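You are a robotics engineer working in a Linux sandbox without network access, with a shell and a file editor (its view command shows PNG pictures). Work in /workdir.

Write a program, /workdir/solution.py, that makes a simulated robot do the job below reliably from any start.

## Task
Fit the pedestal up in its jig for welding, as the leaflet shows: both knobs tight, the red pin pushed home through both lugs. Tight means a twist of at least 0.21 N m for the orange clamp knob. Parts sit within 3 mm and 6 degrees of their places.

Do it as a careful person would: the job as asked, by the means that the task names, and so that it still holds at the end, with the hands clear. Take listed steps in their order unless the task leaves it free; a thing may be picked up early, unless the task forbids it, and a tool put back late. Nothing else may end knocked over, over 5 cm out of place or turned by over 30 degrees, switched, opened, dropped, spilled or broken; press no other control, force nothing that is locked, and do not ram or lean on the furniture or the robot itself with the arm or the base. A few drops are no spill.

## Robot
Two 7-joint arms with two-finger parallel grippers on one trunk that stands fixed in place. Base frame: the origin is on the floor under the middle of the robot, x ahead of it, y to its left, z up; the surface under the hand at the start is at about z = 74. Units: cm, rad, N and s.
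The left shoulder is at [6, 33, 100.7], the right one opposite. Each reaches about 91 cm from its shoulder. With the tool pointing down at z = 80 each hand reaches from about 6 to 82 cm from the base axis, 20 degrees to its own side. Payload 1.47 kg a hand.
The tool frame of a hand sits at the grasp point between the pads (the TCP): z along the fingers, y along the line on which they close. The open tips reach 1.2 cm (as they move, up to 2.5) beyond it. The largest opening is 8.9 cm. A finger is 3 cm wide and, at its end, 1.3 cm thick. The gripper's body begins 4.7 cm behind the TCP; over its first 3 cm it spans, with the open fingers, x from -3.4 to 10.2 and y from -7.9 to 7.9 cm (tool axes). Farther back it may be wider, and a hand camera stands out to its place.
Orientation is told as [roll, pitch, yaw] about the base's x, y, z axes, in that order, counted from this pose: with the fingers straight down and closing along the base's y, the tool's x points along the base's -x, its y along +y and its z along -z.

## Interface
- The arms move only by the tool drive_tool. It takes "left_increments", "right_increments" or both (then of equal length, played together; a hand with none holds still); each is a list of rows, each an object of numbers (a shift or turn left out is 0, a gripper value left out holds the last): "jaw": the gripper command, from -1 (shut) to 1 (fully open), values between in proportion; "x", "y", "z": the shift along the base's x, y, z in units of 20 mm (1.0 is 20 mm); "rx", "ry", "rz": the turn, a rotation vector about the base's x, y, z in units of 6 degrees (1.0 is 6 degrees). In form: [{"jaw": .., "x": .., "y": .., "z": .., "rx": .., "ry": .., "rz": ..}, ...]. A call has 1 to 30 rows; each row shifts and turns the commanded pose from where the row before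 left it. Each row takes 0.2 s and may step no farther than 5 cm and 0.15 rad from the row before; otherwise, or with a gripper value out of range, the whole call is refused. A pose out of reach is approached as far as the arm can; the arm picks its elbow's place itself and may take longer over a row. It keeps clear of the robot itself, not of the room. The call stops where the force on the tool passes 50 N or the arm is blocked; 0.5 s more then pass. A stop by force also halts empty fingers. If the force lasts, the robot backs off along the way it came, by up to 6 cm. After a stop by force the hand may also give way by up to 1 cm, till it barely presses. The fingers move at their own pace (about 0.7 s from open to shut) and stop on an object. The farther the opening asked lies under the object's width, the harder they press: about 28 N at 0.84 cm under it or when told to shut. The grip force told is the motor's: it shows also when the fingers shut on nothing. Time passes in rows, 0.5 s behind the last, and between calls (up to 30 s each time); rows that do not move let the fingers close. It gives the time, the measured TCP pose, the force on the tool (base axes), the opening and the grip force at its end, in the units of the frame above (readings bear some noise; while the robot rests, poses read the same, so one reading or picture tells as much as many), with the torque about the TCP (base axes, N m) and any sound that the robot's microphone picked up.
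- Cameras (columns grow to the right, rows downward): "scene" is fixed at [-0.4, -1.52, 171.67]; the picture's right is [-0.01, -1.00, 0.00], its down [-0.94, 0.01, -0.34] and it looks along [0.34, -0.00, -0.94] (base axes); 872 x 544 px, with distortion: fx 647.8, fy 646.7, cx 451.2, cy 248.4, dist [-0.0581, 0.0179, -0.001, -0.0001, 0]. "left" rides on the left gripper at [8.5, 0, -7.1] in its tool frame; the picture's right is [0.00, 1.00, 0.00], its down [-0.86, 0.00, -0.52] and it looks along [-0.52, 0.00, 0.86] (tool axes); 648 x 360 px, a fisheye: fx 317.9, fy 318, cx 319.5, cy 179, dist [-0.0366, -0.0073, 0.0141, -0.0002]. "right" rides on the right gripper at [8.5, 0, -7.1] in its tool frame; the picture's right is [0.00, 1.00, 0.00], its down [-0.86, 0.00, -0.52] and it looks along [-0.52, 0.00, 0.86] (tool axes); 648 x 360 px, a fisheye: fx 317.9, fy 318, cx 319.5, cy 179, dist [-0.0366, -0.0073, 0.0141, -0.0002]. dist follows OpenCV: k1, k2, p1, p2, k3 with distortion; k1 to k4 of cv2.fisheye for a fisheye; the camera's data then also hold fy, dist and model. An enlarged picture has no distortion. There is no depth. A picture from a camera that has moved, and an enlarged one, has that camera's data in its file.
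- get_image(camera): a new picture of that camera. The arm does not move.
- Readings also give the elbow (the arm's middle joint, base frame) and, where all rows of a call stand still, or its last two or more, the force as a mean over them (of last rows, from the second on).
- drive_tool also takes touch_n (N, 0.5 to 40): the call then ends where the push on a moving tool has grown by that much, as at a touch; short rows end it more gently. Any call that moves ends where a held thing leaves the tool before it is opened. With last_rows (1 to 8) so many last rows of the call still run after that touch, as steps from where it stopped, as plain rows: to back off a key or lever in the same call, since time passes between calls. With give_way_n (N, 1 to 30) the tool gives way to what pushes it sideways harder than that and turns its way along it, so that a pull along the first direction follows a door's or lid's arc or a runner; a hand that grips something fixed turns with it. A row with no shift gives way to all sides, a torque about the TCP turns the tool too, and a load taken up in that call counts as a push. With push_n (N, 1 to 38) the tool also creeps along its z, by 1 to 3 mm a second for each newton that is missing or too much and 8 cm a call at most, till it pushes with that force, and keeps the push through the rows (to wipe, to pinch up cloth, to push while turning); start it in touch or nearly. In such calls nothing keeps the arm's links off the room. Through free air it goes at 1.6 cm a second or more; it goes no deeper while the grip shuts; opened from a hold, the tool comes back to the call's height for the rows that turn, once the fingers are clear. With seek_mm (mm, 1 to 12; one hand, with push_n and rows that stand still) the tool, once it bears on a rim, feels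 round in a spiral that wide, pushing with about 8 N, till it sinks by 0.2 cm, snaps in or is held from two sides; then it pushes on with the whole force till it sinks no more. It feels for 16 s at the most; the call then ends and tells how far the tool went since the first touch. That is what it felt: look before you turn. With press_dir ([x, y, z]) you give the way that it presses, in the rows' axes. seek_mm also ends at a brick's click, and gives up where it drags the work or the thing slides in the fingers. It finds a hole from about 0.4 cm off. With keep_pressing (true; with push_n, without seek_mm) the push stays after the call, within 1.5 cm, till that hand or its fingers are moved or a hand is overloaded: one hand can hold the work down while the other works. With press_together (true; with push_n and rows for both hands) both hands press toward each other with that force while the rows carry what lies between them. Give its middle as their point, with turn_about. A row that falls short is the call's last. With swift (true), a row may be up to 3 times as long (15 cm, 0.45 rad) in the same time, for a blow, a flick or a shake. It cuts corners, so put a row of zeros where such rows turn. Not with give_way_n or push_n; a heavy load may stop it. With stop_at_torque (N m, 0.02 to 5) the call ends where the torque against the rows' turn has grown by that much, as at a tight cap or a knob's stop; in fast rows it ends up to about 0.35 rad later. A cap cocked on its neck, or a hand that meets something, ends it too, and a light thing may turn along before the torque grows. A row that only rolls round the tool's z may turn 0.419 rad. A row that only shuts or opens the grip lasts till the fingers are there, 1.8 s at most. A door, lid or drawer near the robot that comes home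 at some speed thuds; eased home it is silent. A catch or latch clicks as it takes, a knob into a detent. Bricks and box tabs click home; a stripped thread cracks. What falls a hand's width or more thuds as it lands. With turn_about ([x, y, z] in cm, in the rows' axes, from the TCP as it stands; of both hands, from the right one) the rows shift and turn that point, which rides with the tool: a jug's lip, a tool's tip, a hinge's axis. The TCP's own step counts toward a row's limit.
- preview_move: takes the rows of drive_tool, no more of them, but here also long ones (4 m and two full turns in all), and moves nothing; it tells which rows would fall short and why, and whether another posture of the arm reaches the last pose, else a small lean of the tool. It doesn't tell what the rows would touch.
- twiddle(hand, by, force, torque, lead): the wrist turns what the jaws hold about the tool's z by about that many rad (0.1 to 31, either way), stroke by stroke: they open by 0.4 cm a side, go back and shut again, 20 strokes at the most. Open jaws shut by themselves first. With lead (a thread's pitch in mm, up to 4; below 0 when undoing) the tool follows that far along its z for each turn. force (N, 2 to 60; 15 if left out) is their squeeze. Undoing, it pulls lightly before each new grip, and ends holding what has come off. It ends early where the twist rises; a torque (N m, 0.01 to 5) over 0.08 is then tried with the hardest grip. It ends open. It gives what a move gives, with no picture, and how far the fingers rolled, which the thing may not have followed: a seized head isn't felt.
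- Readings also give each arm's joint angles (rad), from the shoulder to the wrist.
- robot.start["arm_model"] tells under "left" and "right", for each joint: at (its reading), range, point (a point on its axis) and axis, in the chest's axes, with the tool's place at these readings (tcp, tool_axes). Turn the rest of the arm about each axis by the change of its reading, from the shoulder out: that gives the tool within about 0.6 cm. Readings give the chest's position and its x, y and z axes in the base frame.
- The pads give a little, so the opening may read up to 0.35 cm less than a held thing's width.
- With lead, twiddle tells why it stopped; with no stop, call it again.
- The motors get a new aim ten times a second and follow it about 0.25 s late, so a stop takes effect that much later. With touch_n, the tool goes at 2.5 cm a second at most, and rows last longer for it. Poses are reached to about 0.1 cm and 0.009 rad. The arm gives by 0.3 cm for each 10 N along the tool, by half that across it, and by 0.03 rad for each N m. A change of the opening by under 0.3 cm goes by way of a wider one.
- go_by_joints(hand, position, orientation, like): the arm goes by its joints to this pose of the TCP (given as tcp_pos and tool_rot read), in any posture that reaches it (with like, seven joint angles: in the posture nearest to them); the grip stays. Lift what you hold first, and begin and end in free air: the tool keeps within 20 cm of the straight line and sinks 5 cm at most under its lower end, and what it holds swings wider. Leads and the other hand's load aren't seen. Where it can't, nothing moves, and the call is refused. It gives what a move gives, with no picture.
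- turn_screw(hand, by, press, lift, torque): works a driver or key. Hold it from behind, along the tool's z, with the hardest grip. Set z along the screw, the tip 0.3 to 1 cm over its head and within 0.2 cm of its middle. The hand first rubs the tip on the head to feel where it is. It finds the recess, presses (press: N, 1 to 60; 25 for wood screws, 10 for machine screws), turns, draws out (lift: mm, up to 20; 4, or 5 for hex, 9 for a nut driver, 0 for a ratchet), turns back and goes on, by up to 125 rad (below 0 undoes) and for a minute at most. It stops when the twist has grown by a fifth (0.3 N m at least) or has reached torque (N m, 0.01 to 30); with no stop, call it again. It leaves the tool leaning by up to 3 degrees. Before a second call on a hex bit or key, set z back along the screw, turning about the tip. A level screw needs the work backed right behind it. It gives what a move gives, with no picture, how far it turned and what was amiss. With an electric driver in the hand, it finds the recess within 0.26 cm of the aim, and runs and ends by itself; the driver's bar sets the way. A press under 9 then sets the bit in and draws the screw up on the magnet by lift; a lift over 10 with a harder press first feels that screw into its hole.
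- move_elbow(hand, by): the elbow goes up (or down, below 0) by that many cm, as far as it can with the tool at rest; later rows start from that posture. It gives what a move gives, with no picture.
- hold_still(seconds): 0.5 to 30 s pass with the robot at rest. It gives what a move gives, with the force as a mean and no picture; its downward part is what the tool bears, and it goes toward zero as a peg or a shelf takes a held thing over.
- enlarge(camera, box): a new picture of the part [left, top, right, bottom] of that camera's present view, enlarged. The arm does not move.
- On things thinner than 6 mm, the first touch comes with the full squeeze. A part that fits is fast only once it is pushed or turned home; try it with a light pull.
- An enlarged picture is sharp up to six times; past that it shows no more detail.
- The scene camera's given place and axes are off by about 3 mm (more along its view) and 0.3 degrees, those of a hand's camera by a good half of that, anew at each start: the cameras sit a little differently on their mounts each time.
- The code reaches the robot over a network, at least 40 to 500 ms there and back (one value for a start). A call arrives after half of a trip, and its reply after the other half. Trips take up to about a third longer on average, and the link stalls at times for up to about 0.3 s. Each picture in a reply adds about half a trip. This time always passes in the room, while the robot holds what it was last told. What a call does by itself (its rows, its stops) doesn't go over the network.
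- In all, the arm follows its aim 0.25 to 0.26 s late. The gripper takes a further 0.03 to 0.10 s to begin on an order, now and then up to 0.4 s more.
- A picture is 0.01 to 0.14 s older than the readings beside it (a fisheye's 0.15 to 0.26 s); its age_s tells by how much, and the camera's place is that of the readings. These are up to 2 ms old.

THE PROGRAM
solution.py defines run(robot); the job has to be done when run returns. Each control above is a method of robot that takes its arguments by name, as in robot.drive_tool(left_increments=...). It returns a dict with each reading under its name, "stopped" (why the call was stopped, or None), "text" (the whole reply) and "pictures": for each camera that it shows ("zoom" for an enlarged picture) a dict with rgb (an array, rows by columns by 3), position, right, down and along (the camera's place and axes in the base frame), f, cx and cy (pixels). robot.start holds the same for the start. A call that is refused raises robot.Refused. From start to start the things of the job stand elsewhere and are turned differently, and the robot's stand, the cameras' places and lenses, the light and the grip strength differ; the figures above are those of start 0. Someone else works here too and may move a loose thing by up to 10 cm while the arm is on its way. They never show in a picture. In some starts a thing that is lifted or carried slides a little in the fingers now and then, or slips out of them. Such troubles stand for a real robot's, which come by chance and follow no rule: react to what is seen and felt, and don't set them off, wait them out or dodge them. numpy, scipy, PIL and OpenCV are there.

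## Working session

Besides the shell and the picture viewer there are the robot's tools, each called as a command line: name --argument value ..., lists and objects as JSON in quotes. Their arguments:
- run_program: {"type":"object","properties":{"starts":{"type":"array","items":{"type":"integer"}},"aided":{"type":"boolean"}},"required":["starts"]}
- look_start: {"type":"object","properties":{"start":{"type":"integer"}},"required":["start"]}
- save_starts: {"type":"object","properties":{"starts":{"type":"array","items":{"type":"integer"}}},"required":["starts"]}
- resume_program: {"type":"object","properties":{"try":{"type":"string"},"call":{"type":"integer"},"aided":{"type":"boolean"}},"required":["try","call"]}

Start 0 reads:
t: 0.0
left_tcp_pos: [44.43, 12.99, 101.07]
left_tool_rot: [0.0, 0.0, 0.0]
left_force: [0.2, -0.2, 1.1]
left_ft_torque: [0.0, 0.02, -0.01]
left_width: 8.86
left_grasp_force: 0.0
left_joint angles: [0.812, -0.154, -0.311, 2.073, -0.051, 1.215, -2.62]
left_elbow: [7.63, 33.6, 130.36]
right_tcp_pos: [54.03, -34.92, 101.02]
right_tool_rot: [0.0, -0.002, 0.002]
right_force: [-0.6, 0.0, -0.6]
right_ft_torque: [-0.02, -0.03, 0.01]
right_width: 8.88
right_grasp_force: 0.0
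right_joint angles: [-1.766, -0.497, 1.475, 1.878, 0.51, 1.346, 2.712]
right_elbow: [13.88, -20.83, 126.73]
chest position: [0.0, 0.01, 100.7]
chest axes: [[1.0, 0.0004, 0.0], [-0.0004, 1.0, 0.0], [0.0, 0.0, 1.0]]
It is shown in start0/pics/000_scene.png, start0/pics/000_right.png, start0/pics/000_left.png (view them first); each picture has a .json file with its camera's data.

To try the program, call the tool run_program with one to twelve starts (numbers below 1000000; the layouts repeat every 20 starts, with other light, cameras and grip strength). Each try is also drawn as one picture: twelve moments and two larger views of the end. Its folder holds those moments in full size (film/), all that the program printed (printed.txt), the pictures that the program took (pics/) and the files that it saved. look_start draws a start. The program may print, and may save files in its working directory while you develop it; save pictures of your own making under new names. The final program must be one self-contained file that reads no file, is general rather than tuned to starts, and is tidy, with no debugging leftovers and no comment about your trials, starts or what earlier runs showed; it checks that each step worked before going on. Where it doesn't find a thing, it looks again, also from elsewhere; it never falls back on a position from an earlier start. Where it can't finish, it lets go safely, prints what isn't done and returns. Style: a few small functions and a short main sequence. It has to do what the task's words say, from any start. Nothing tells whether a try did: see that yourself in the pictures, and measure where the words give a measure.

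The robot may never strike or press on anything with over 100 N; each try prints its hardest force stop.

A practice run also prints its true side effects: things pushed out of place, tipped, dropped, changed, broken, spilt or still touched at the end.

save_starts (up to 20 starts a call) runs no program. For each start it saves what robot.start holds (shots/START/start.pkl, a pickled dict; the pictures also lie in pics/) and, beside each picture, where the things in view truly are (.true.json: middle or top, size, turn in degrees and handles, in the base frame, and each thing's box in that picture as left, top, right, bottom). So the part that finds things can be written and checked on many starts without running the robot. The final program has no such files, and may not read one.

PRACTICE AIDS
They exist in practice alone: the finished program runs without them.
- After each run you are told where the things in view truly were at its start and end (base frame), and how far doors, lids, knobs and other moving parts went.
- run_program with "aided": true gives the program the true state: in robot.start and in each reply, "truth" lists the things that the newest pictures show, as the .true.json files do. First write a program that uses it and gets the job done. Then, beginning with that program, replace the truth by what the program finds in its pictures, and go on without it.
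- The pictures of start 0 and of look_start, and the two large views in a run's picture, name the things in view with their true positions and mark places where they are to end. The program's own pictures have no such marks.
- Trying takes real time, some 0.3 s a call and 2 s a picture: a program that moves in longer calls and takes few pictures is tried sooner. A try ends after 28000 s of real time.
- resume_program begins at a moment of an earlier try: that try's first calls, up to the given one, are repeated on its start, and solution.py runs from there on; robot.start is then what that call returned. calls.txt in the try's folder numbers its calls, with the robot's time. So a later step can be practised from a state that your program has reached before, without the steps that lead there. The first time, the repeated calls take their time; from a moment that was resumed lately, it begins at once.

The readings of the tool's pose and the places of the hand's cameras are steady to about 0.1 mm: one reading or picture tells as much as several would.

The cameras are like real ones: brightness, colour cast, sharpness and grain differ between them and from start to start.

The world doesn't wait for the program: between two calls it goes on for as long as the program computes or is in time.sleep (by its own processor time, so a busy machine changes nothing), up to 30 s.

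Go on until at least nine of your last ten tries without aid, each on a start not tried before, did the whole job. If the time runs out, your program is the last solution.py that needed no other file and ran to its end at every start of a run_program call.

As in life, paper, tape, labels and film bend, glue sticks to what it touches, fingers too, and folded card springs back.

```bash
cd /workdir; ls -laR . | head -50; cat start0/pics/*.json; nproc; free -g
```

```text
.:
total 16
drwxr-xr-x  4 agent agent 4096 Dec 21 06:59 .
drwxr-xr-x 22 root  root  4096 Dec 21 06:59 ..
drwxr-xr-x  2 agent agent 4096 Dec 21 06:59 pics
drwxr-xr-x  3 agent agent 4096 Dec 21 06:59 start0

./pics:
total 8
drwxr-xr-x 2 agent agent 4096 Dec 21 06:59 .
drwxr-xr-x 4 agent agent 4096 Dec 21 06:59 ..

./start0:
total 12
drwxr-xr-x 3 agent agent 4096 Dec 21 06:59 .
drwxr-xr-x 4 agent agent 4096 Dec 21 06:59 ..
drwxr-xr-x 2 agent agent 4096 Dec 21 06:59 pics

./start0/pics:
total 1152
drwxr-xr-x 2 agent agent   4096 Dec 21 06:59 .
drwxr-xr-x 3 agent agent   4096 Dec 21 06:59 ..
-rw-r--r-- 1 agent agent    272 Jan  1  1970 000_left.json
-rw-r--r-- 1 agent agent 318364 Jan  1  1970 000_left.png
-rw-r--r-- 1 agent agent    273 Jan  1  1970 000_right.json
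-rw-r--r-- 1 agent agent 276056 Jan  1  1970 000_right.png
-rw-r--r-- 1 agent agent    274 Jan  1  1970 000_scene.json
-rw-r--r-- 1 agent agent 560410 Jan  1  1970 000_scene.png
{"position": [35.89, 12.97, 108.11], "right": [0.0009, 1.0, -0.0004], "down": [0.8562, -0.0005, 0.5168], "along": [0.5168, -0.0008, -0.8562], "f": 317.9, "cx": 319.5, "cy": 179.0, "fy": 318.0, "dist": [-0.0366, -0.0073, 0.0141, -0.0002], "model": "fisheye", "age_s": 0.18}{"position": [45.53, -34.97, 108.08], "right": [-0.0003, 1.0, -0.0003], "down": [0.8555, 0.0004, 0.5179], "along": [0.5179, -0.0001, -0.8554], "f": 317.9, "cx": 319.5, "cy": 179.0, "fy": 318.0, "dist": [-0.0366, -0.0073, 0.0141, -0.0002], "model": "fisheye", "age_s": 0.18}{"position": [-0.4, -1.52, 171.67], "right": [-0.0128, -0.9999, 0.0], "down": [-0.9401, 0.012, -0.3407], "along": [0.3407, -0.0044, -0.9402], "f": 647.8, "cx": 451.2, "cy": 248.4, "fy": 646.7, "dist": [-0.0581, 0.0179, -0.001, -0.0001, 0], "model": "radial", "age_s": 0.095}2
               total        used        free      shared  buff/cache   available
Mem:               3           0           3           0           0           3
Swap:              0           0           0
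```

View /workdir/start0/pics/000_scene.png

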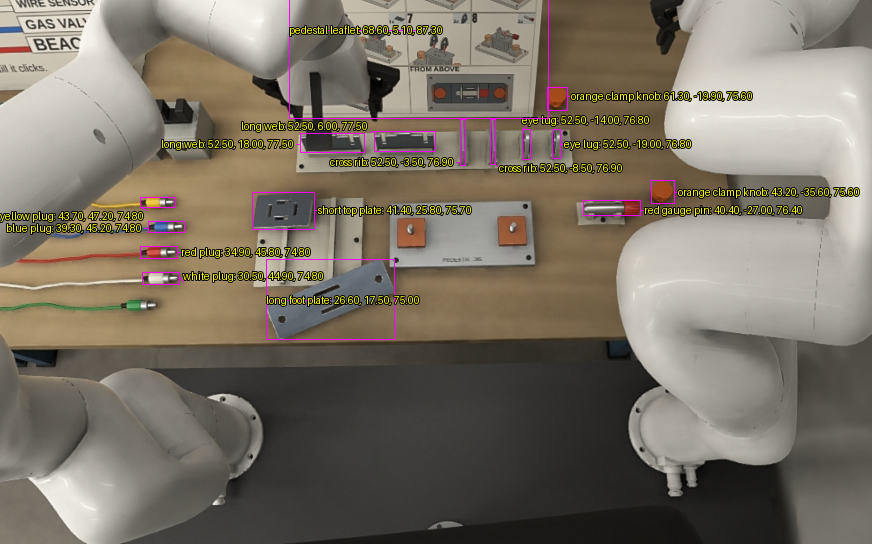

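View /workdir/start0/pics/000_right.png

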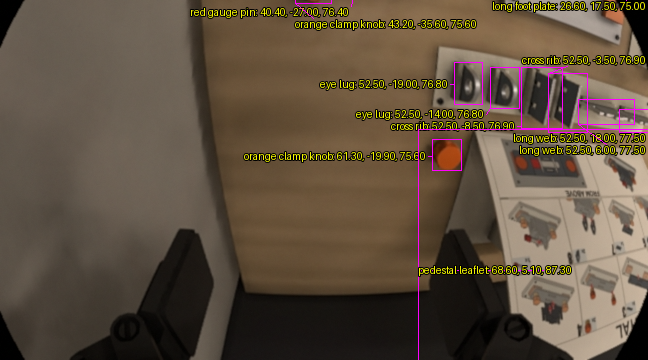

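View /workdir/start0/pics/000_left.png

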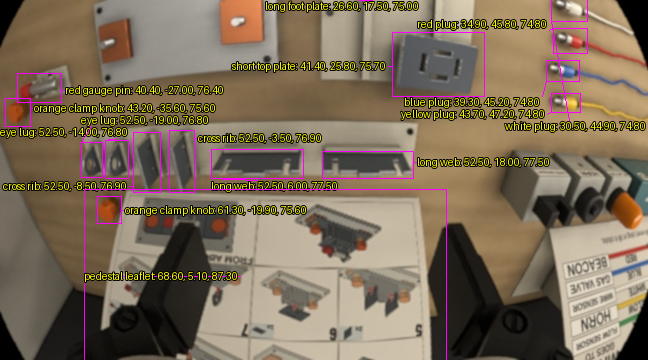

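save_starts --starts '[0,1,2,3,4,5,6,7,8,9,10,11,12,13,14,15,16,17,18,19]'

```text
shots/0: start.pkl, pics/000_scene.true.json, pics/000_right.true.json, pics/000_left.true.json
shots/1: start.pkl, pics/000_scene.true.json, pics/000_right.true.json, pics/000_left.true.json
shots/2: start.pkl, pics/000_scene.true.json, pics/000_right.true.json, pics/000_left.true.json
shots/3: start.pkl, pics/000_scene.true.json, pics/000_right.true.json, pics/000_left.true.json
shots/4: start.pkl, pics/000_scene.true.json, pics/000_right.true.json, pics/000_left.true.json
shots/5: start.pkl, pics/000_scene.true.json, pics/000_right.true.json, pics/000_left.true.json
shots/6: start.pkl, pics/000_scene.true.json, pics/000_right.true.json, pics/000_left.true.json
shots/7: start.pkl, pics/000_scene.true.json, pics/000_right.true.json, pics/000_left.true.json
shots/8: start.pkl, pics/000_scene.true.json, pics/000_right.true.json, pics/000_left.true.json
shots/9: start.pkl, pics/000_scene.true.json, pics/000_right.true.json, pics/000_left.true.json
shots/10: start.pkl, pics/000_scene.true.json, pics/000_right.true.json, pics/000_left.true.json
shots/11: start.pkl, pics/000_scene.true.json, pics/000_right.true.json, pics/000_left.true.json
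shots/12: start.pkl, pics/000_scene.true.json, pics/000_right.true.json, pics/000_left.true.json
shots/13: start.pkl, pics/000_scene.true.json, pics/000_right.true.json, pics/000_left.true.json
shots/14: start.pkl, pics/000_scene.true.json, pics/000_right.true.json, pics/000_left.true.json
shots/15: start.pkl, pics/000_scene.true.json, pics/000_right.true.json, pics/000_left.true.json
shots/16: start.pkl, pics/000_scene.true.json, pics/000_right.true.json, pics/000_left.true.json
shots/17: start.pkl, pics/000_scene.true.json, pics/000_right.true.json, pics/000_left.true.json
shots/18: start.pkl, pics/000_scene.true.json, pics/000_right.true.json, pics/000_left.true.json
shots/19: start.pkl, pics/000_scene.true.json, pics/000_right.true.json, pics/000_left.true.json
```

```bash
cd /workdir; ls shots/0 shots/0/pics; cat shots/0/pics/000_scene.true.json; echo; python3 -c "
import pickle
d=pickle.load(open('shots/0/start.pkl','rb'))
for k,v in d.items():
    if k=='pictures':
        for c,p in v.items(): print(c,{a:(b if a!='rgb' else b.shape) for a,b in p.items()})
    else: print(k,repr(v))
"; python3 -V; python3 -c "import cv2,scipy,numpy;print(cv2.__version__,scipy.__version__,numpy.__version__)"; pip list 2>/dev/null
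```

```text
shots/0:
pics
start.pkl

shots/0/pics:
000_left.json
000_left.png
000_left.true.json
000_right.json
000_right.png
000_right.true.json
000_scene.json
000_scene.png
000_scene.true.json
{"time_s": 0.0, "things": [{"name": "long foot plate", "centre": [26.6, 17.5, 75.0], "size": [19.2, 5.8, 0.6], "yaw": 113.0, "tilt": 15, "foot_top_z": [74.0, 76.1], "box": [266, 259, 394, 339]}, {"name": "short top plate", "centre": [41.4, 25.8, 75.7], "size": [10.0, 5.8, 0.6], "yaw": -94.0, "tilt": 13, "foot_top_z": [74.2, 77.1], "box": [252, 192, 314, 229]}, {"name": "long web", "centre": [52.5, 18.0, 77.5], "size": [9.6, 0.5, 6.1], "yaw": -90.0, "tilt": 0, "foot_top_z": [74.4, 80.5], "box": [300, 133, 364, 152]}, {"name": "cross rib", "centre": [52.5, -3.5, 76.9], "size": [0.5, 5.8, 5.0], "yaw": -90.0, "tilt": 0, "foot_top_z": [74.4, 79.4], "box": [460, 119, 465, 165]}, {"name": "eye lug", "centre": [52.5, -14.0, 76.8], "size": [0.6, 4.4, 4.8], "yaw": -90.0, "tilt": 0, "foot_top_z": [74.4, 79.3], "box": [522, 129, 530, 159]}, {"name": "long web", "centre": [52.5, 6.0, 77.5], "size": [9.6, 0.5, 6.1], "yaw": -90.0, "tilt": 0, "foot_top_z": [74.4, 80.5], "box": [374, 131, 435, 151]}, {"name": "cross rib", "centre": [52.5, -8.5, 76.9], "size": [0.5, 5.8, 5.0], "yaw": -90.0, "tilt": 0, "foot_top_z": [74.4, 79.4], "box": [490, 119, 495, 164]}, {"name": "eye lug", "centre": [52.5, -19.0, 76.8], "size": [0.6, 4.4, 4.8], "yaw": -90.0, "tilt": 0, "foot_top_z": [74.4, 79.3], "box": [552, 129, 560, 158]}, {"name": "red gauge pin", "centre": [40.4, -27.0, 76.4], "size": [2.4, 2.4, 8.8], "yaw": 0.0, "tilt": 90, "foot_top_z": [75.1, 77.7], "box": [583, 200, 640, 215]}, {"name": "orange clamp knob", "centre": [43.2, -35.6, 75.6], "size": [3.2, 3.2, 3.2], "yaw": -47.0, "tilt": 0, "foot_top_z":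 [74.0, 77.2], "box": [651, 180, 674, 203]}, {"name": "orange clamp knob", "centre": [61.3, -19.9, 75.6], "size": [3.2, 3.2, 3.2], "yaw": 80.0, "tilt": 0, "foot_top_z": [74.0, 77.2], "box": [547, 87, 567, 110]}, {"name": "pedestal leaflet", "centre": [68.6, 5.1, 87.3], "size": [42.0, 19.3, 26.5], "yaw": -91.0, "tilt": 0, "foot_top_z": [74.0, 100.5], "box": [289, -55, 548, 118]}, {"name": "blue plug", "centre": [39.3, 45.2, 74.8], "size": [1.8, 1.8, 5.7], "yaw": 0.0, "tilt": 90, "foot_top_z": [73.7, 76.0], "box": [148, 221, 184, 232]}, {"name": "red plug", "centre": [34.9, 45.8, 74.8], "size": [1.8, 1.8, 5.7], "yaw": 0.0, "tilt": 90, "foot_top_z": [73.7, 76.0], "box": [140, 246, 177, 258]}, {"name": "yellow plug", "centre": [43.7, 47.2, 74.8], "size": [1.8, 1.8, 5.7], "yaw": 0.0, "tilt": 90, "foot_top_z": [73.7, 76.0], "box": [140, 197, 175, 207]}, {"name": "white plug", "centre": [30.5, 44.9, 74.8], "size": [1.8, 1.8, 5.7], "yaw": 0.0, "tilt": 90, "foot_top_z": [73.7, 76.0], "box": [142, 272, 179, 284]}]}
stopped None
text 't: 0.0\nleft_tcp_pos: [44.43, 12.99, 101.07]\nleft_tool_rot: [0.0, 0.0, 0.0]\nleft_force: [0.2, -0.2, 1.1]\nleft_ft_torque: [0.0, 0.02, -0.01]\nleft_width: 8.86\nleft_grasp_force: 0.0\nleft_joint angles: [0.812, -0.154, -0.311, 2.073, -0.051, 1.215, -2.62]\nleft_elbow: [7.63, 33.6, 130.36]\nright_tcp_pos: [54.03, -34.92, 101.02]\nright_tool_rot: [0.0, -0.002, 0.002]\nright_force: [-0.6, 0.0, -0.6]\nright_ft_torque: [-0.02, -0.03, 0.01]\nright_width: 8.88\nright_grasp_force: 0.0\nright_joint angles: [-1.766, -0.497, 1.475, 1.878, 0.51, 1.346, 2.712]\nright_elbow: [13.88, -20.83, 126.73]\nchest position: [0.0, 0.01, 100.7]\nchest axes: [[1.0, 0.0004, 0.0], [-0.0004, 1.0, 0.0], [0.0, 0.0, 1.0]]'
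t 0.0
left_tcp_pos [44.43, 12.99, 101.07]
left_tool_rot [0.0, 0.0, 0.0]
left_force [0.2, -0.2, 1.1]
left_ft_torque [0.0, 0.02, -0.01]
left_width 8.86
left_grasp_force 0.0
left_joint angles [0.812, -0.154, -0.311, 2.073, -0.051, 1.215, -2.62]
left_elbow [7.63, 33.6, 130.36]
right_tcp_pos [54.03, -34.92, 101.02]
right_tool_rot [0.0, -0.002, 0.002]
right_force [-0.6, 0.0, -0.6]
right_ft_torque [-0.02, -0.03, 0.01]
right_width 8.88
right_grasp_force 0.0
right_joint angles [-1.766, -0.497, 1.475, 1.878, 0.51, 1.346, 2.712]
right_elbow [13.88, -20.83, 126.73]
chest position [0.0, 0.01, 100.7]
chest axes [[1.0, 0.0004, 0.0], [-0.0004, 1.0, 0.0], [0.0, 0.0, 1.0]]
scene {'position': array([ -0.4 ,  -1.52, 171.67]), 'right': array([-0.0128, -0.9999,  0.    ]), 'down': array([-0.9401,  0.012 , -0.3407]), 'along': array([ 0.3407, -0.0044, -0.9402]), 'f': 647.8, 'cx': 451.2, 'cy': 248.4, 'fy': 646.7, 'dist': array([-0.0581,  0.0179, -0.001 , -0.0001,  0.    ]), 'model': 'radial', 'age_s': 0.095, 'rgb': (544, 872, 3)}
right {'position': array([ 45.53, -34.97, 108.08]), 'right': array([-3.e-04,  1.e+00, -3.e-04]), 'down': array([8.555e-01, 4.000e-04, 5.179e-01]), 'along': array([ 5.179e-01, -1.000e-04, -8.554e-01]), 'f': 317.9, 'cx': 319.5, 'cy': 179.0, 'fy': 318.0, 'dist': array([-0.0366, -0.0073,  0.0141, -0.0002]), 'model': 'fisheye', 'age_s': 0.18, 'rgb': (360, 648, 3)}
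left {'position': array([ 35.89,  12.97, 108.11]), 'right': array([ 9.e-04,  1.e+00, -4.e-04]), 'down': array([ 8.562e-01, -5.000e-04,  5.168e-01]), 'along': array([ 5.168e-01, -8.000e-04, -8.562e-01]), 'f': 317.9, 'cx': 319.5, 'cy': 179.0, 'fy': 318.0, 'dist': array([-0.0366, -0.0073,  0.0141, -0.0002]), 'model': 'fisheye', 'age_s': 0.18, 'rgb': (360, 648, 3)}
arm_model {'left': {'at': [0.8121, -0.15359, -0.31084, 2.07328, -0.04992, 1.2151, -2.61922], 'range': [[-3.05433, 3.05433], [-2.02458, 2.05949], [-3.05433, 3.05433], [-0.05236, 3.15905], [-3.05433, 3.05433], [-1.65806, 3.10669], [-3.05433, 3.05433]], 'point': [[6.0, 33.0, 0.0], [6.0, 33.0, 0.0], [2.92, 36.25, 28.95], [7.48, 33.77, 29.72], [37.84, 16.76, 25.05], [37.84, 16.76, 25.05], [44.43, 12.97, 15.35]], 'axis': [[0.0, 0.0, -1.0], [0.7257, 0.688, 0.0], [0.1053, -0.111, -0.9882], [0.4829, 0.8744, -0.0468], [-0.8126, 0.4674, 0.3482], [0.4986, 0.8668, 0.0], [0.0001, 0.0, 1.0]], 'slides': [False, False, False, False, False, False, False], 'tcp': [44.43, 12.97, 0.37], 'tool_axes': [[-1.0, -0.0004, 0.0001], [-0.0004, 1.0, 0.0], [-0.0001, 0.0, -1.0]]}, 'right': {'at': [-1.76645, -0.4969, 1.47515, 1.87832, 0.50894, 1.34495, 2.71242], 'range': [[-3.05433, 3.05433], [-2.02458, 2.05949], [-3.05433, 3.05433], [-0.05236, 3.15905], [-3.05433, 3.05433], [-1.65806, 3.10669], [-3.05433, 3.05433]], 'point': [[6.0, -33.0, 0.0], [6.0, -33.0, 0.0], [8.71, -19.3, 25.76], [13.75, -20.75, 26.0], [47.07, -31.79, 24.97], [47.07, -31.79, 24.97], [54.0, -34.94, 15.28]], 'axis': [[0.0, 0.0, 1.0], [0.9809, -0.1943, 0.0], [0.0926, 0.4675, 0.8791], [0.2636, 0.8399, -0.4744], [0.8871, -0.4043, -0.2228], [0.4149, 0.9099, 0.0007], [0.0013, 0.0001, -1.0]], 'slides': [False, False, False, False, False, False, False], 'tcp': [54.02, -34.94, 0.3], 'tool_axes':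 [[-1.0, -0.0014, -0.0013], [-0.0014, 1.0, 0.0001], [0.0013, 0.0001, -1.0]]}}
Python 3.13.15
4.12.0 1.16.1 2.3.5
```

```bash
cd /workdir; mkdir -p my; python3 -c "
from PIL import Image
for k in range(0,20,4):
    im=Image.new('RGB',(872*2,544*2))
    for i in range(4):
        im.paste(Image.open(f'shots/{k+i}/pics/000_scene.png'),((i%2)*872,(i//2)*544))
    im.save(f'my/scenes_{k}.png')
"
```

```text
(no output)
```

View /workdir/my/scenes_0.png

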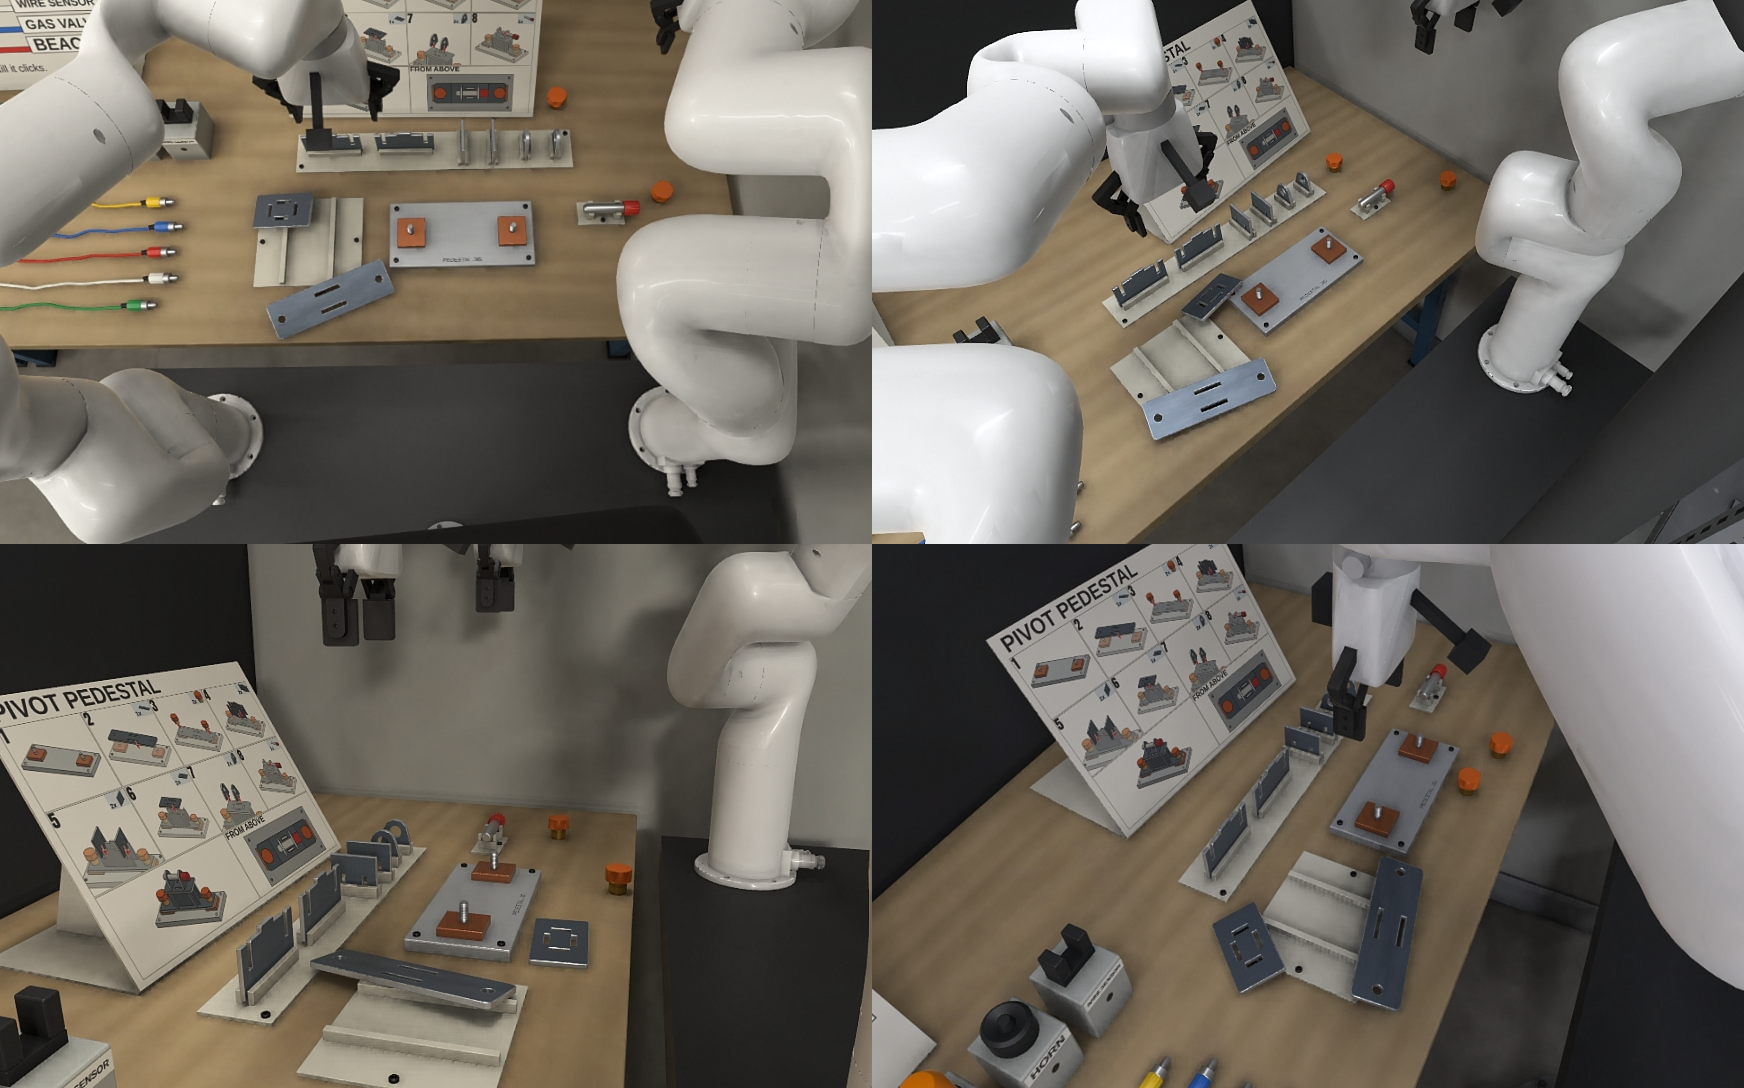

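```bash
cd /workdir; python3 -c "
import json,pickle
for s in range(20):
    T={}
    d=pickle.load(open(f'shots/{s}/start.pkl','rb'))
    print('==',s,d['left_tcp_pos'],d['right_tcp_pos'],d['chest position'],d['pictures']['scene']['position'])
    th=json.load(open(f'shots/{s}/pics/000_scene.true.json'))['things']
    print('; '.join(f\"{t['name'].split()[-2] if 'plate' in t['name'] else t['name'].split()[-1]} {t['centre'][0]},{t['centre'][1]},{t['centre'][2]} y{t['yaw']:.0f} t{t['tilt']}\" for t in th if 'plug' not in t['name']))
    print({t['name']:t['size'] for t in th if 'plug' not in t['name']} if s<3 else '')
"
```

```text
== 0 [44.43, 12.99, 101.07] [54.03, -34.92, 101.02] [0.0, 0.01, 100.7] [ -0.4   -1.52 171.67]
foot 26.6,17.5,75.0 y113 t15; top 41.4,25.8,75.7 y-94 t13; web 52.5,18.0,77.5 y-90 t0; rib 52.5,-3.5,76.9 y-90 t0; lug 52.5,-14.0,76.8 y-90 t0; web 52.5,6.0,77.5 y-90 t0; rib 52.5,-8.5,76.9 y-90 t0; lug 52.5,-19.0,76.8 y-90 t0; pin 40.4,-27.0,76.4 y0 t90; knob 43.2,-35.6,75.6 y-47 t0; knob 61.3,-19.9,75.6 y80 t0; leaflet 68.6,5.1,87.3 y-91 t0
{'long foot plate': [19.2, 5.8, 0.6], 'short top plate': [10.0, 5.8, 0.6], 'long web': [9.6, 0.5, 6.1], 'cross rib': [0.5, 5.8, 5.0], 'eye lug': [0.6, 4.4, 4.8], 'red gauge pin': [2.4, 2.4, 8.8], 'orange clamp knob': [3.2, 3.2, 3.2], 'pedestal leaflet': [42.0, 19.3, 26.5]}
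== 1 [46.27, -0.78, 101.28] [40.88, -49.36, 109.48] [-0.01, 0.0, 100.7] [ -6.16  21.7  154.61]
foot 33.4,6.6,75.5 y-107 t13; top 48.4,-4.7,75.3 y101 t20; web 57.5,3.0,77.5 y-90 t0; rib 57.5,-18.5,76.9 y-90 t0; lug 57.5,-29.0,76.8 y-90 t0; web 57.5,-9.0,77.5 y-90 t0; rib 57.5,-23.5,76.9 y-90 t0; lug 57.5,-34.0,76.8 y-90 t0; pin 45.4,-42.0,76.4 y0 t90; knob 58.1,-43.2,75.6 y165 t0; knob 38.6,-55.9,75.6 y-165 t0; leaflet 76.6,-25.7,87.3 y-81 t0
{'long foot plate': [19.2, 5.8, 0.6], 'short top plate': [10.0, 5.8, 0.6], 'long web': [9.6, 0.5, 6.1], 'cross rib': [0.5, 5.8, 5.0], 'eye lug': [0.6, 4.4, 4.8], 'red gauge pin': [2.4, 2.4, 8.8], 'orange clamp knob': [3.2, 3.2, 3.2], 'pedestal leaflet': [42.0, 19.3, 26.5]}
== 2 [46.22, -2.41, 105.99] [39.92, -35.27, 108.31] [-0.0, 0.01, 100.71] [ 20.43  62.85 108.41]
foot 39.6,5.6,75.3 y-15 t12; top 27.2,-6.8,74.3 y-86 t0; web 52.5,8.0,77.5 y-90 t0; rib 52.5,-13.5,76.9 y-90 t0; lug 52.5,-24.0,76.8 y-90 t0; web 52.5,-4.0,77.5 y-90 t0; rib 52.5,-18.5,76.9 y-90 t0; lug 52.5,-29.0,76.8 y-90 t0; pin 40.4,-37.0,76.4 y0 t90; knob 21.9,-22.6,75.6 y101 t0; knob 31.4,-42.1,75.6 y156 t0; leaflet 71.3,-8.3,87.3 y-93 t0
{'long foot plate': [19.2, 5.8, 0.6], 'short top plate': [10.0, 5.8, 0.6], 'long web': [9.6, 0.5, 6.1], 'cross rib': [0.5, 5.8, 5.0], 'eye lug': [0.6, 4.4, 4.8], 'red gauge pin': [2.4, 2.4, 8.8], 'orange clamp knob': [3.2, 3.2, 3.2], 'pedestal leaflet': [42.0, 19.3, 26.5]}
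== 3 [46.21, -2.39, 101.46] [42.04, -48.36, 104.17] [0.01, 0.0, 100.71] [ 26.49  49.4  143.35]
foot 39.1,5.3,75.7 y102 t17; top 53.0,14.3,75.1 y-40 t16; web 62.5,3.0,77.5 y-90 t0; rib 62.5,-18.5,76.9 y-90 t0; lug 62.5,-29.0,76.8 y-90 t0; web 62.5,-9.0,77.5 y-90 t0; rib 62.5,-23.5,76.9 y-90 t0; lug 62.5,-34.0,76.8 y-90 t0; pin 50.4,-42.0,76.4 y0 t90; knob 38.1,-22.3,75.6 y36 t0; knob 36.1,-32.0,75.6 y136 t0; leaflet 83.9,-15.3,87.3 y-95 t0

== 4 [46.13, 3.67, 99.53] [42.57, -32.23, 104.98] [0.0, -0.0, 100.71] [ -7.6  113.72 179.98]
foot 39.6,12.6,75.7 y-80 t0; top 53.5,17.0,75.4 y-31 t13; web 62.5,8.0,77.5 y-90 t0; rib 62.5,-13.5,76.9 y-90 t0; lug 62.5,-24.0,76.8 y-90 t0; web 62.5,-4.0,77.5 y-90 t0; rib 62.5,-18.5,76.9 y-90 t0; lug 62.5,-29.0,76.8 y-90 t0; pin 50.4,-37.0,76.4 y0 t90; knob 38.3,-2.0,75.6 y-64 t0; knob 49.4,-27.9,75.6 y86 t0

== 5 [51.83, 3.01, 99.94] [38.13, -26.25, 110.31] [0.0, 0.01, 100.7] [-24.42 112.05 168.47]
foot 51.3,17.1,75.5 y-138 t8; top 38.1,-8.3,75.2 y21 t9; web 62.5,8.0,77.5 y-90 t0; rib 62.5,-13.5,76.9 y-90 t0; lug 62.5,-24.0,76.8 y-90 t0; web 62.5,-4.0,77.5 y-90 t0; rib 62.5,-18.5,76.9 y-90 t0; lug 62.5,-29.0,76.8 y-90 t0; pin 50.4,-37.0,76.4 y0 t90; knob 42.7,-30.2,75.6 y-110 t0; knob 59.1,-38.6,75.6 y24 t0; leaflet 83.2,-16.4,87.3 y-89 t0

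== 6 [51.07, 1.27, 105.68] [42.38, -41.28, 102.27] [-0.0, 0.0, 100.72] [ 25.92  54.31 142.97]
foot 45.7,1.2,75.3 y-177 t10; top 50.6,18.9,75.1 y-85 t16; web 57.5,8.0,77.5 y-90 t0; rib 57.5,-13.5,76.9 y-90 t0; lug 57.5,-24.0,76.8 y-90 t0; web 57.5,-4.0,77.5 y-90 t0; rib 57.5,-18.5,76.9 y-90 t0; lug 57.5,-29.0,76.8 y-90 t0; pin 45.4,-37.0,76.4 y0 t90; knob 34.0,-26.4,75.6 y177 t0; knob 29.4,-19.0,75.6 y45 t0; leaflet 76.8,-7.0,87.3 y-99 t0

== 7 [38.72, 5.82, 106.92] [44.0, -30.27, 100.16] [0.0, -0.01, 100.7] [ 12.26  68.15 166.76]
foot 53.7,-10.0,75.3 y-90 t20; top 50.5,10.4,75.7 y41 t0; web 62.5,8.0,77.5 y-90 t0; rib 62.5,-13.5,76.9 y-90 t0; lug 62.5,-24.0,76.8 y-90 t0; web 62.5,-4.0,77.5 y-90 t0; rib 62.5,-18.5,76.9 y-90 t0; lug 62.5,-29.0,76.8 y-90 t0; pin 50.4,-37.0,76.4 y0 t90; knob 56.0,-42.7,75.6 y-51 t0; knob 36.7,-19.4,75.6 y-90 t0

== 8 [38.57, 6.86, 108.29] [32.68, -21.56, 102.23] [0.0, -0.01, 100.69] [ 16.4   72.53 121.82]
foot 25.3,0.6,74.3 y99 t0; top 44.9,24.2,75.3 y-143 t13; web 52.5,18.0,77.5 y-90 t0; rib 52.5,-3.5,76.9 y-90 t0; lug 52.5,-14.0,76.8 y-90 t0; web 52.5,6.0,77.5 y-90 t0; rib 52.5,-8.5,76.9 y-90 t0; lug 52.5,-19.0,76.8 y-90 t0; pin 40.4,-27.0,76.4 y0 t90; knob 36.4,-38.4,75.6 y-111 t0; knob 29.8,-30.0,75.6 y156 t0; leaflet 71.9,-3.6,87.3 y-89 t0

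== 9 [43.76, 15.08, 105.11] [53.14, -29.24, 100.68] [-0.02, -0.01, 100.7] [ 13.59   2.3  175.67]
foot 27.3,20.1,75.3 y-74 t21; top 39.0,29.6,75.1 y-108 t9; web 52.5,18.0,77.5 y-90 t0; rib 52.5,-3.5,76.9 y-90 t0; lug 52.5,-14.0,76.8 y-90 t0; web 52.5,6.0,77.5 y-90 t0; rib 52.5,-8.5,76.9 y-90 t0; lug 52.5,-19.0,76.8 y-90 t0; pin 40.4,-27.0,76.4 y0 t90; knob 25.0,-2.9,75.6 y145 t0; knob 44.0,0.7,75.6 y173 t0; leaflet 69.2,-4.7,87.3 y-87 t0

== 10 [46.27, 0.18, 99.63] [44.56, -36.88, 108.37] [-0.02, 0.01, 100.69] [ 20.01 -15.59 173.8 ]
foot 33.8,8.1,75.6 y-79 t16; top 47.1,-14.3,75.7 y-104 t0; web 57.5,3.0,77.5 y-90 t0; rib 57.5,-18.5,76.9 y-90 t0; lug 57.5,-29.0,76.8 y-90 t0; web 57.5,-9.0,77.5 y-90 t0; rib 57.5,-23.5,76.9 y-90 t0; lug 57.5,-34.0,76.8 y-90 t0; pin 45.4,-42.0,76.4 y0 t90; knob 38.2,-35.2,75.6 y65 t0; knob 33.1,-12.6,75.6 y-13 t0; leaflet 76.0,-14.6,87.3 y-83 t0

== 11 [38.62, -6.52, 106.06] [41.77, -48.6, 108.7] [-0.01, 0.0, 100.71] [ 37.48  41.29 150.93]
foot 33.3,-1.4,75.5 y123 t10; top 48.4,-6.2,75.6 y-132 t16; web 57.5,-2.0,77.5 y-90 t0; rib 57.5,-23.5,76.9 y-90 t0; lug 57.5,-34.0,76.8 y-90 t0; web 57.5,-14.0,77.5 y-90 t0; rib 57.5,-28.5,76.9 y-90 t0; lug 57.5,-39.0,76.8 y-90 t0; pin 45.4,-47.0,76.4 y0 t90; knob 44.4,-56.2,75.6 y140 t0; knob 37.4,-46.6,75.6 y124 t0

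== 12 [45.65, 7.57, 102.76] [47.97, -37.64, 100.45] [0.0, 0.01, 100.71] [ 11.1   56.71 134.89]
foot 38.9,6.4,75.6 y-117 t8; top 61.5,21.1,74.3 y-175 t0; web 62.5,8.0,77.5 y-90 t0; rib 62.5,-13.5,76.9 y-90 t0; lug 62.5,-24.0,76.8 y-90 t0; web 62.5,-4.0,77.5 y-90 t0; rib 62.5,-18.5,76.9 y-90 t0; lug 62.5,-29.0,76.8 y-90 t0; pin 50.4,-37.0,76.4 y0 t90; knob 50.9,0.5,75.6 y31 t0; knob 40.1,-30.0,75.6 y-8 t0

== 13 [46.27, 0.69, 107.93] [43.97, -44.33, 99.86] [0.0, -0.01, 100.7] [ 21.9  -18.94 178.55]
foot 42.7,15.2,75.2 y57 t6; top 56.7,-1.4,75.2 y97 t9; web 62.5,3.0,77.5 y-90 t0; rib 62.5,-18.5,76.9 y-90 t0; lug 62.5,-29.0,76.8 y-90 t0; web 62.5,-9.0,77.5 y-90 t0; rib 62.5,-23.5,76.9 y-90 t0; lug 62.5,-34.0,76.8 y-90 t0; pin 50.4,-42.0,76.4 y0 t90; knob 62.2,-46.8,75.6 y13 t0; knob 48.2,-33.1,75.6 y-78 t0

== 14 [46.25, -1.3, 110.16] [47.13, -40.72, 101.08] [0.02, 0.01, 100.69] [ -6.82  20.03 158.87]
foot 35.3,13.8,75.4 y72 t6; top 57.5,16.8,74.3 y-89 t0; web 57.5,3.0,77.5 y-90 t0; rib 57.5,-18.5,76.9 y-90 t0; lug 57.5,-29.0,76.8 y-90 t0; web 57.5,-9.0,77.5 y-90 t0; rib 57.5,-23.5,76.9 y-90 t0; lug 57.5,-34.0,76.8 y-90 t0; pin 45.4,-42.0,76.4 y0 t90; knob 61.5,-41.5,75.6 y-65 t0; knob 38.4,-32.1,75.6 y-80 t0; leaflet 76.3,-5.8,87.3 y-78 t0

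== 15 [44.69, 12.03, 104.5] [39.31, -24.44, 104.25] [-0.0, -0.0, 100.68] [  9.76  70.85 133.58]
foot 27.5,17.1,75.2 y-91 t17; top 24.3,-0.6,74.3 y-91 t0; web 52.5,18.0,77.5 y-90 t0; rib 52.5,-3.5,76.9 y-90 t0; lug 52.5,-14.0,76.8 y-90 t0; web 52.5,6.0,77.5 y-90 t0; rib 52.5,-8.5,76.9 y-90 t0; lug 52.5,-19.0,76.8 y-90 t0; pin 40.4,-27.0,76.4 y0 t90; knob 27.5,-23.8,75.6 y-83 t0; knob 43.8,-6.7,75.6 y-165 t0; leaflet 70.4,-13.7,87.3 y-90 t0

== 16 [39.04, -2.97, 109.94] [46.25, -44.36, 102.45] [-0.0, -0.0, 100.71] [  1.2   58.37 115.43]
foot 36.1,-17.3,75.6 y-15 t8; top 30.8,15.8,74.5 y0 t3; web 57.5,3.0,77.5 y-90 t0; rib 57.5,-18.5,76.9 y-90 t0; lug 57.5,-29.0,76.8 y-90 t0; web 57.5,-9.0,77.5 y-90 t0; rib 57.5,-23.5,76.9 y-90 t0; lug 57.5,-34.0,76.8 y-90 t0; pin 45.4,-42.0,76.4 y0 t90; knob 35.0,-35.8,75.6 y43 t0; knob 52.7,-43.1,75.6 y-113 t0; leaflet 73.8,-11.3,87.3 y-86 t0

== 17 [45.79, 6.74, 102.06] [45.82, -35.16, 102.88] [-0.02, -0.0, 100.72] [ 23.23 -16.03 175.32]
foot 33.8,11.2,75.6 y-64 t12; top 51.1,18.5,75.1 y-103 t9; web 57.5,8.0,77.5 y-90 t0; rib 57.5,-13.5,76.9 y-90 t0; lug 57.5,-24.0,76.8 y-90 t0; web 57.5,-4.0,77.5 y-90 t0; rib 57.5,-18.5,76.9 y-90 t0; lug 57.5,-29.0,76.8 y-90 t0; pin 45.4,-37.0,76.4 y0 t90; knob 28.9,-14.7,75.6 y-23 t0; knob 37.2,-34.7,75.6 y95 t0; leaflet 78.1,-13.2,87.3 y-87 t0

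== 18 [38.87, -4.62, 107.47] [44.53, -46.08, 105.24] [0.0, 0.01, 100.73] [ 16.01 -10.13 171.83]
foot 48.4,-25.3,75.4 y-84 t18; top 43.9,10.4,75.7 y-169 t0; web 57.5,3.0,77.5 y-90 t0; rib 57.5,-18.5,76.9 y-90 t0; lug 57.5,-29.0,76.8 y-90 t0; web 57.5,-9.0,77.5 y-90 t0; rib 57.5,-23.5,76.9 y-90 t0; lug 57.5,-34.0,76.8 y-90 t0; pin 45.4,-42.0,76.4 y0 t90; knob 30.1,-13.3,75.6 y-175 t0; knob 62.4,-40.8,75.6 y-145 t0

== 19 [45.27, 9.58, 103.06] [45.1, -34.38, 102.08] [0.0, 0.0, 100.68] [3.373e+01 1.500e-01 1.783e+02]
foot 39.0,3.7,75.3 y75 t6; top 51.2,6.1,75.4 y65 t12; web 62.5,8.0,77.5 y-90 t0; rib 62.5,-13.5,76.9 y-90 t0; lug 62.5,-24.0,76.8 y-90 t0; web 62.5,-4.0,77.5 y-90 t0; rib 62.5,-18.5,76.9 y-90 t0; lug 62.5,-29.0,76.8 y-90 t0; pin 50.4,-37.0,76.4 y0 t90; knob 57.8,-37.1,75.6 y-179 t0; knob 35.4,-22.7,75.6 y25 t0
```

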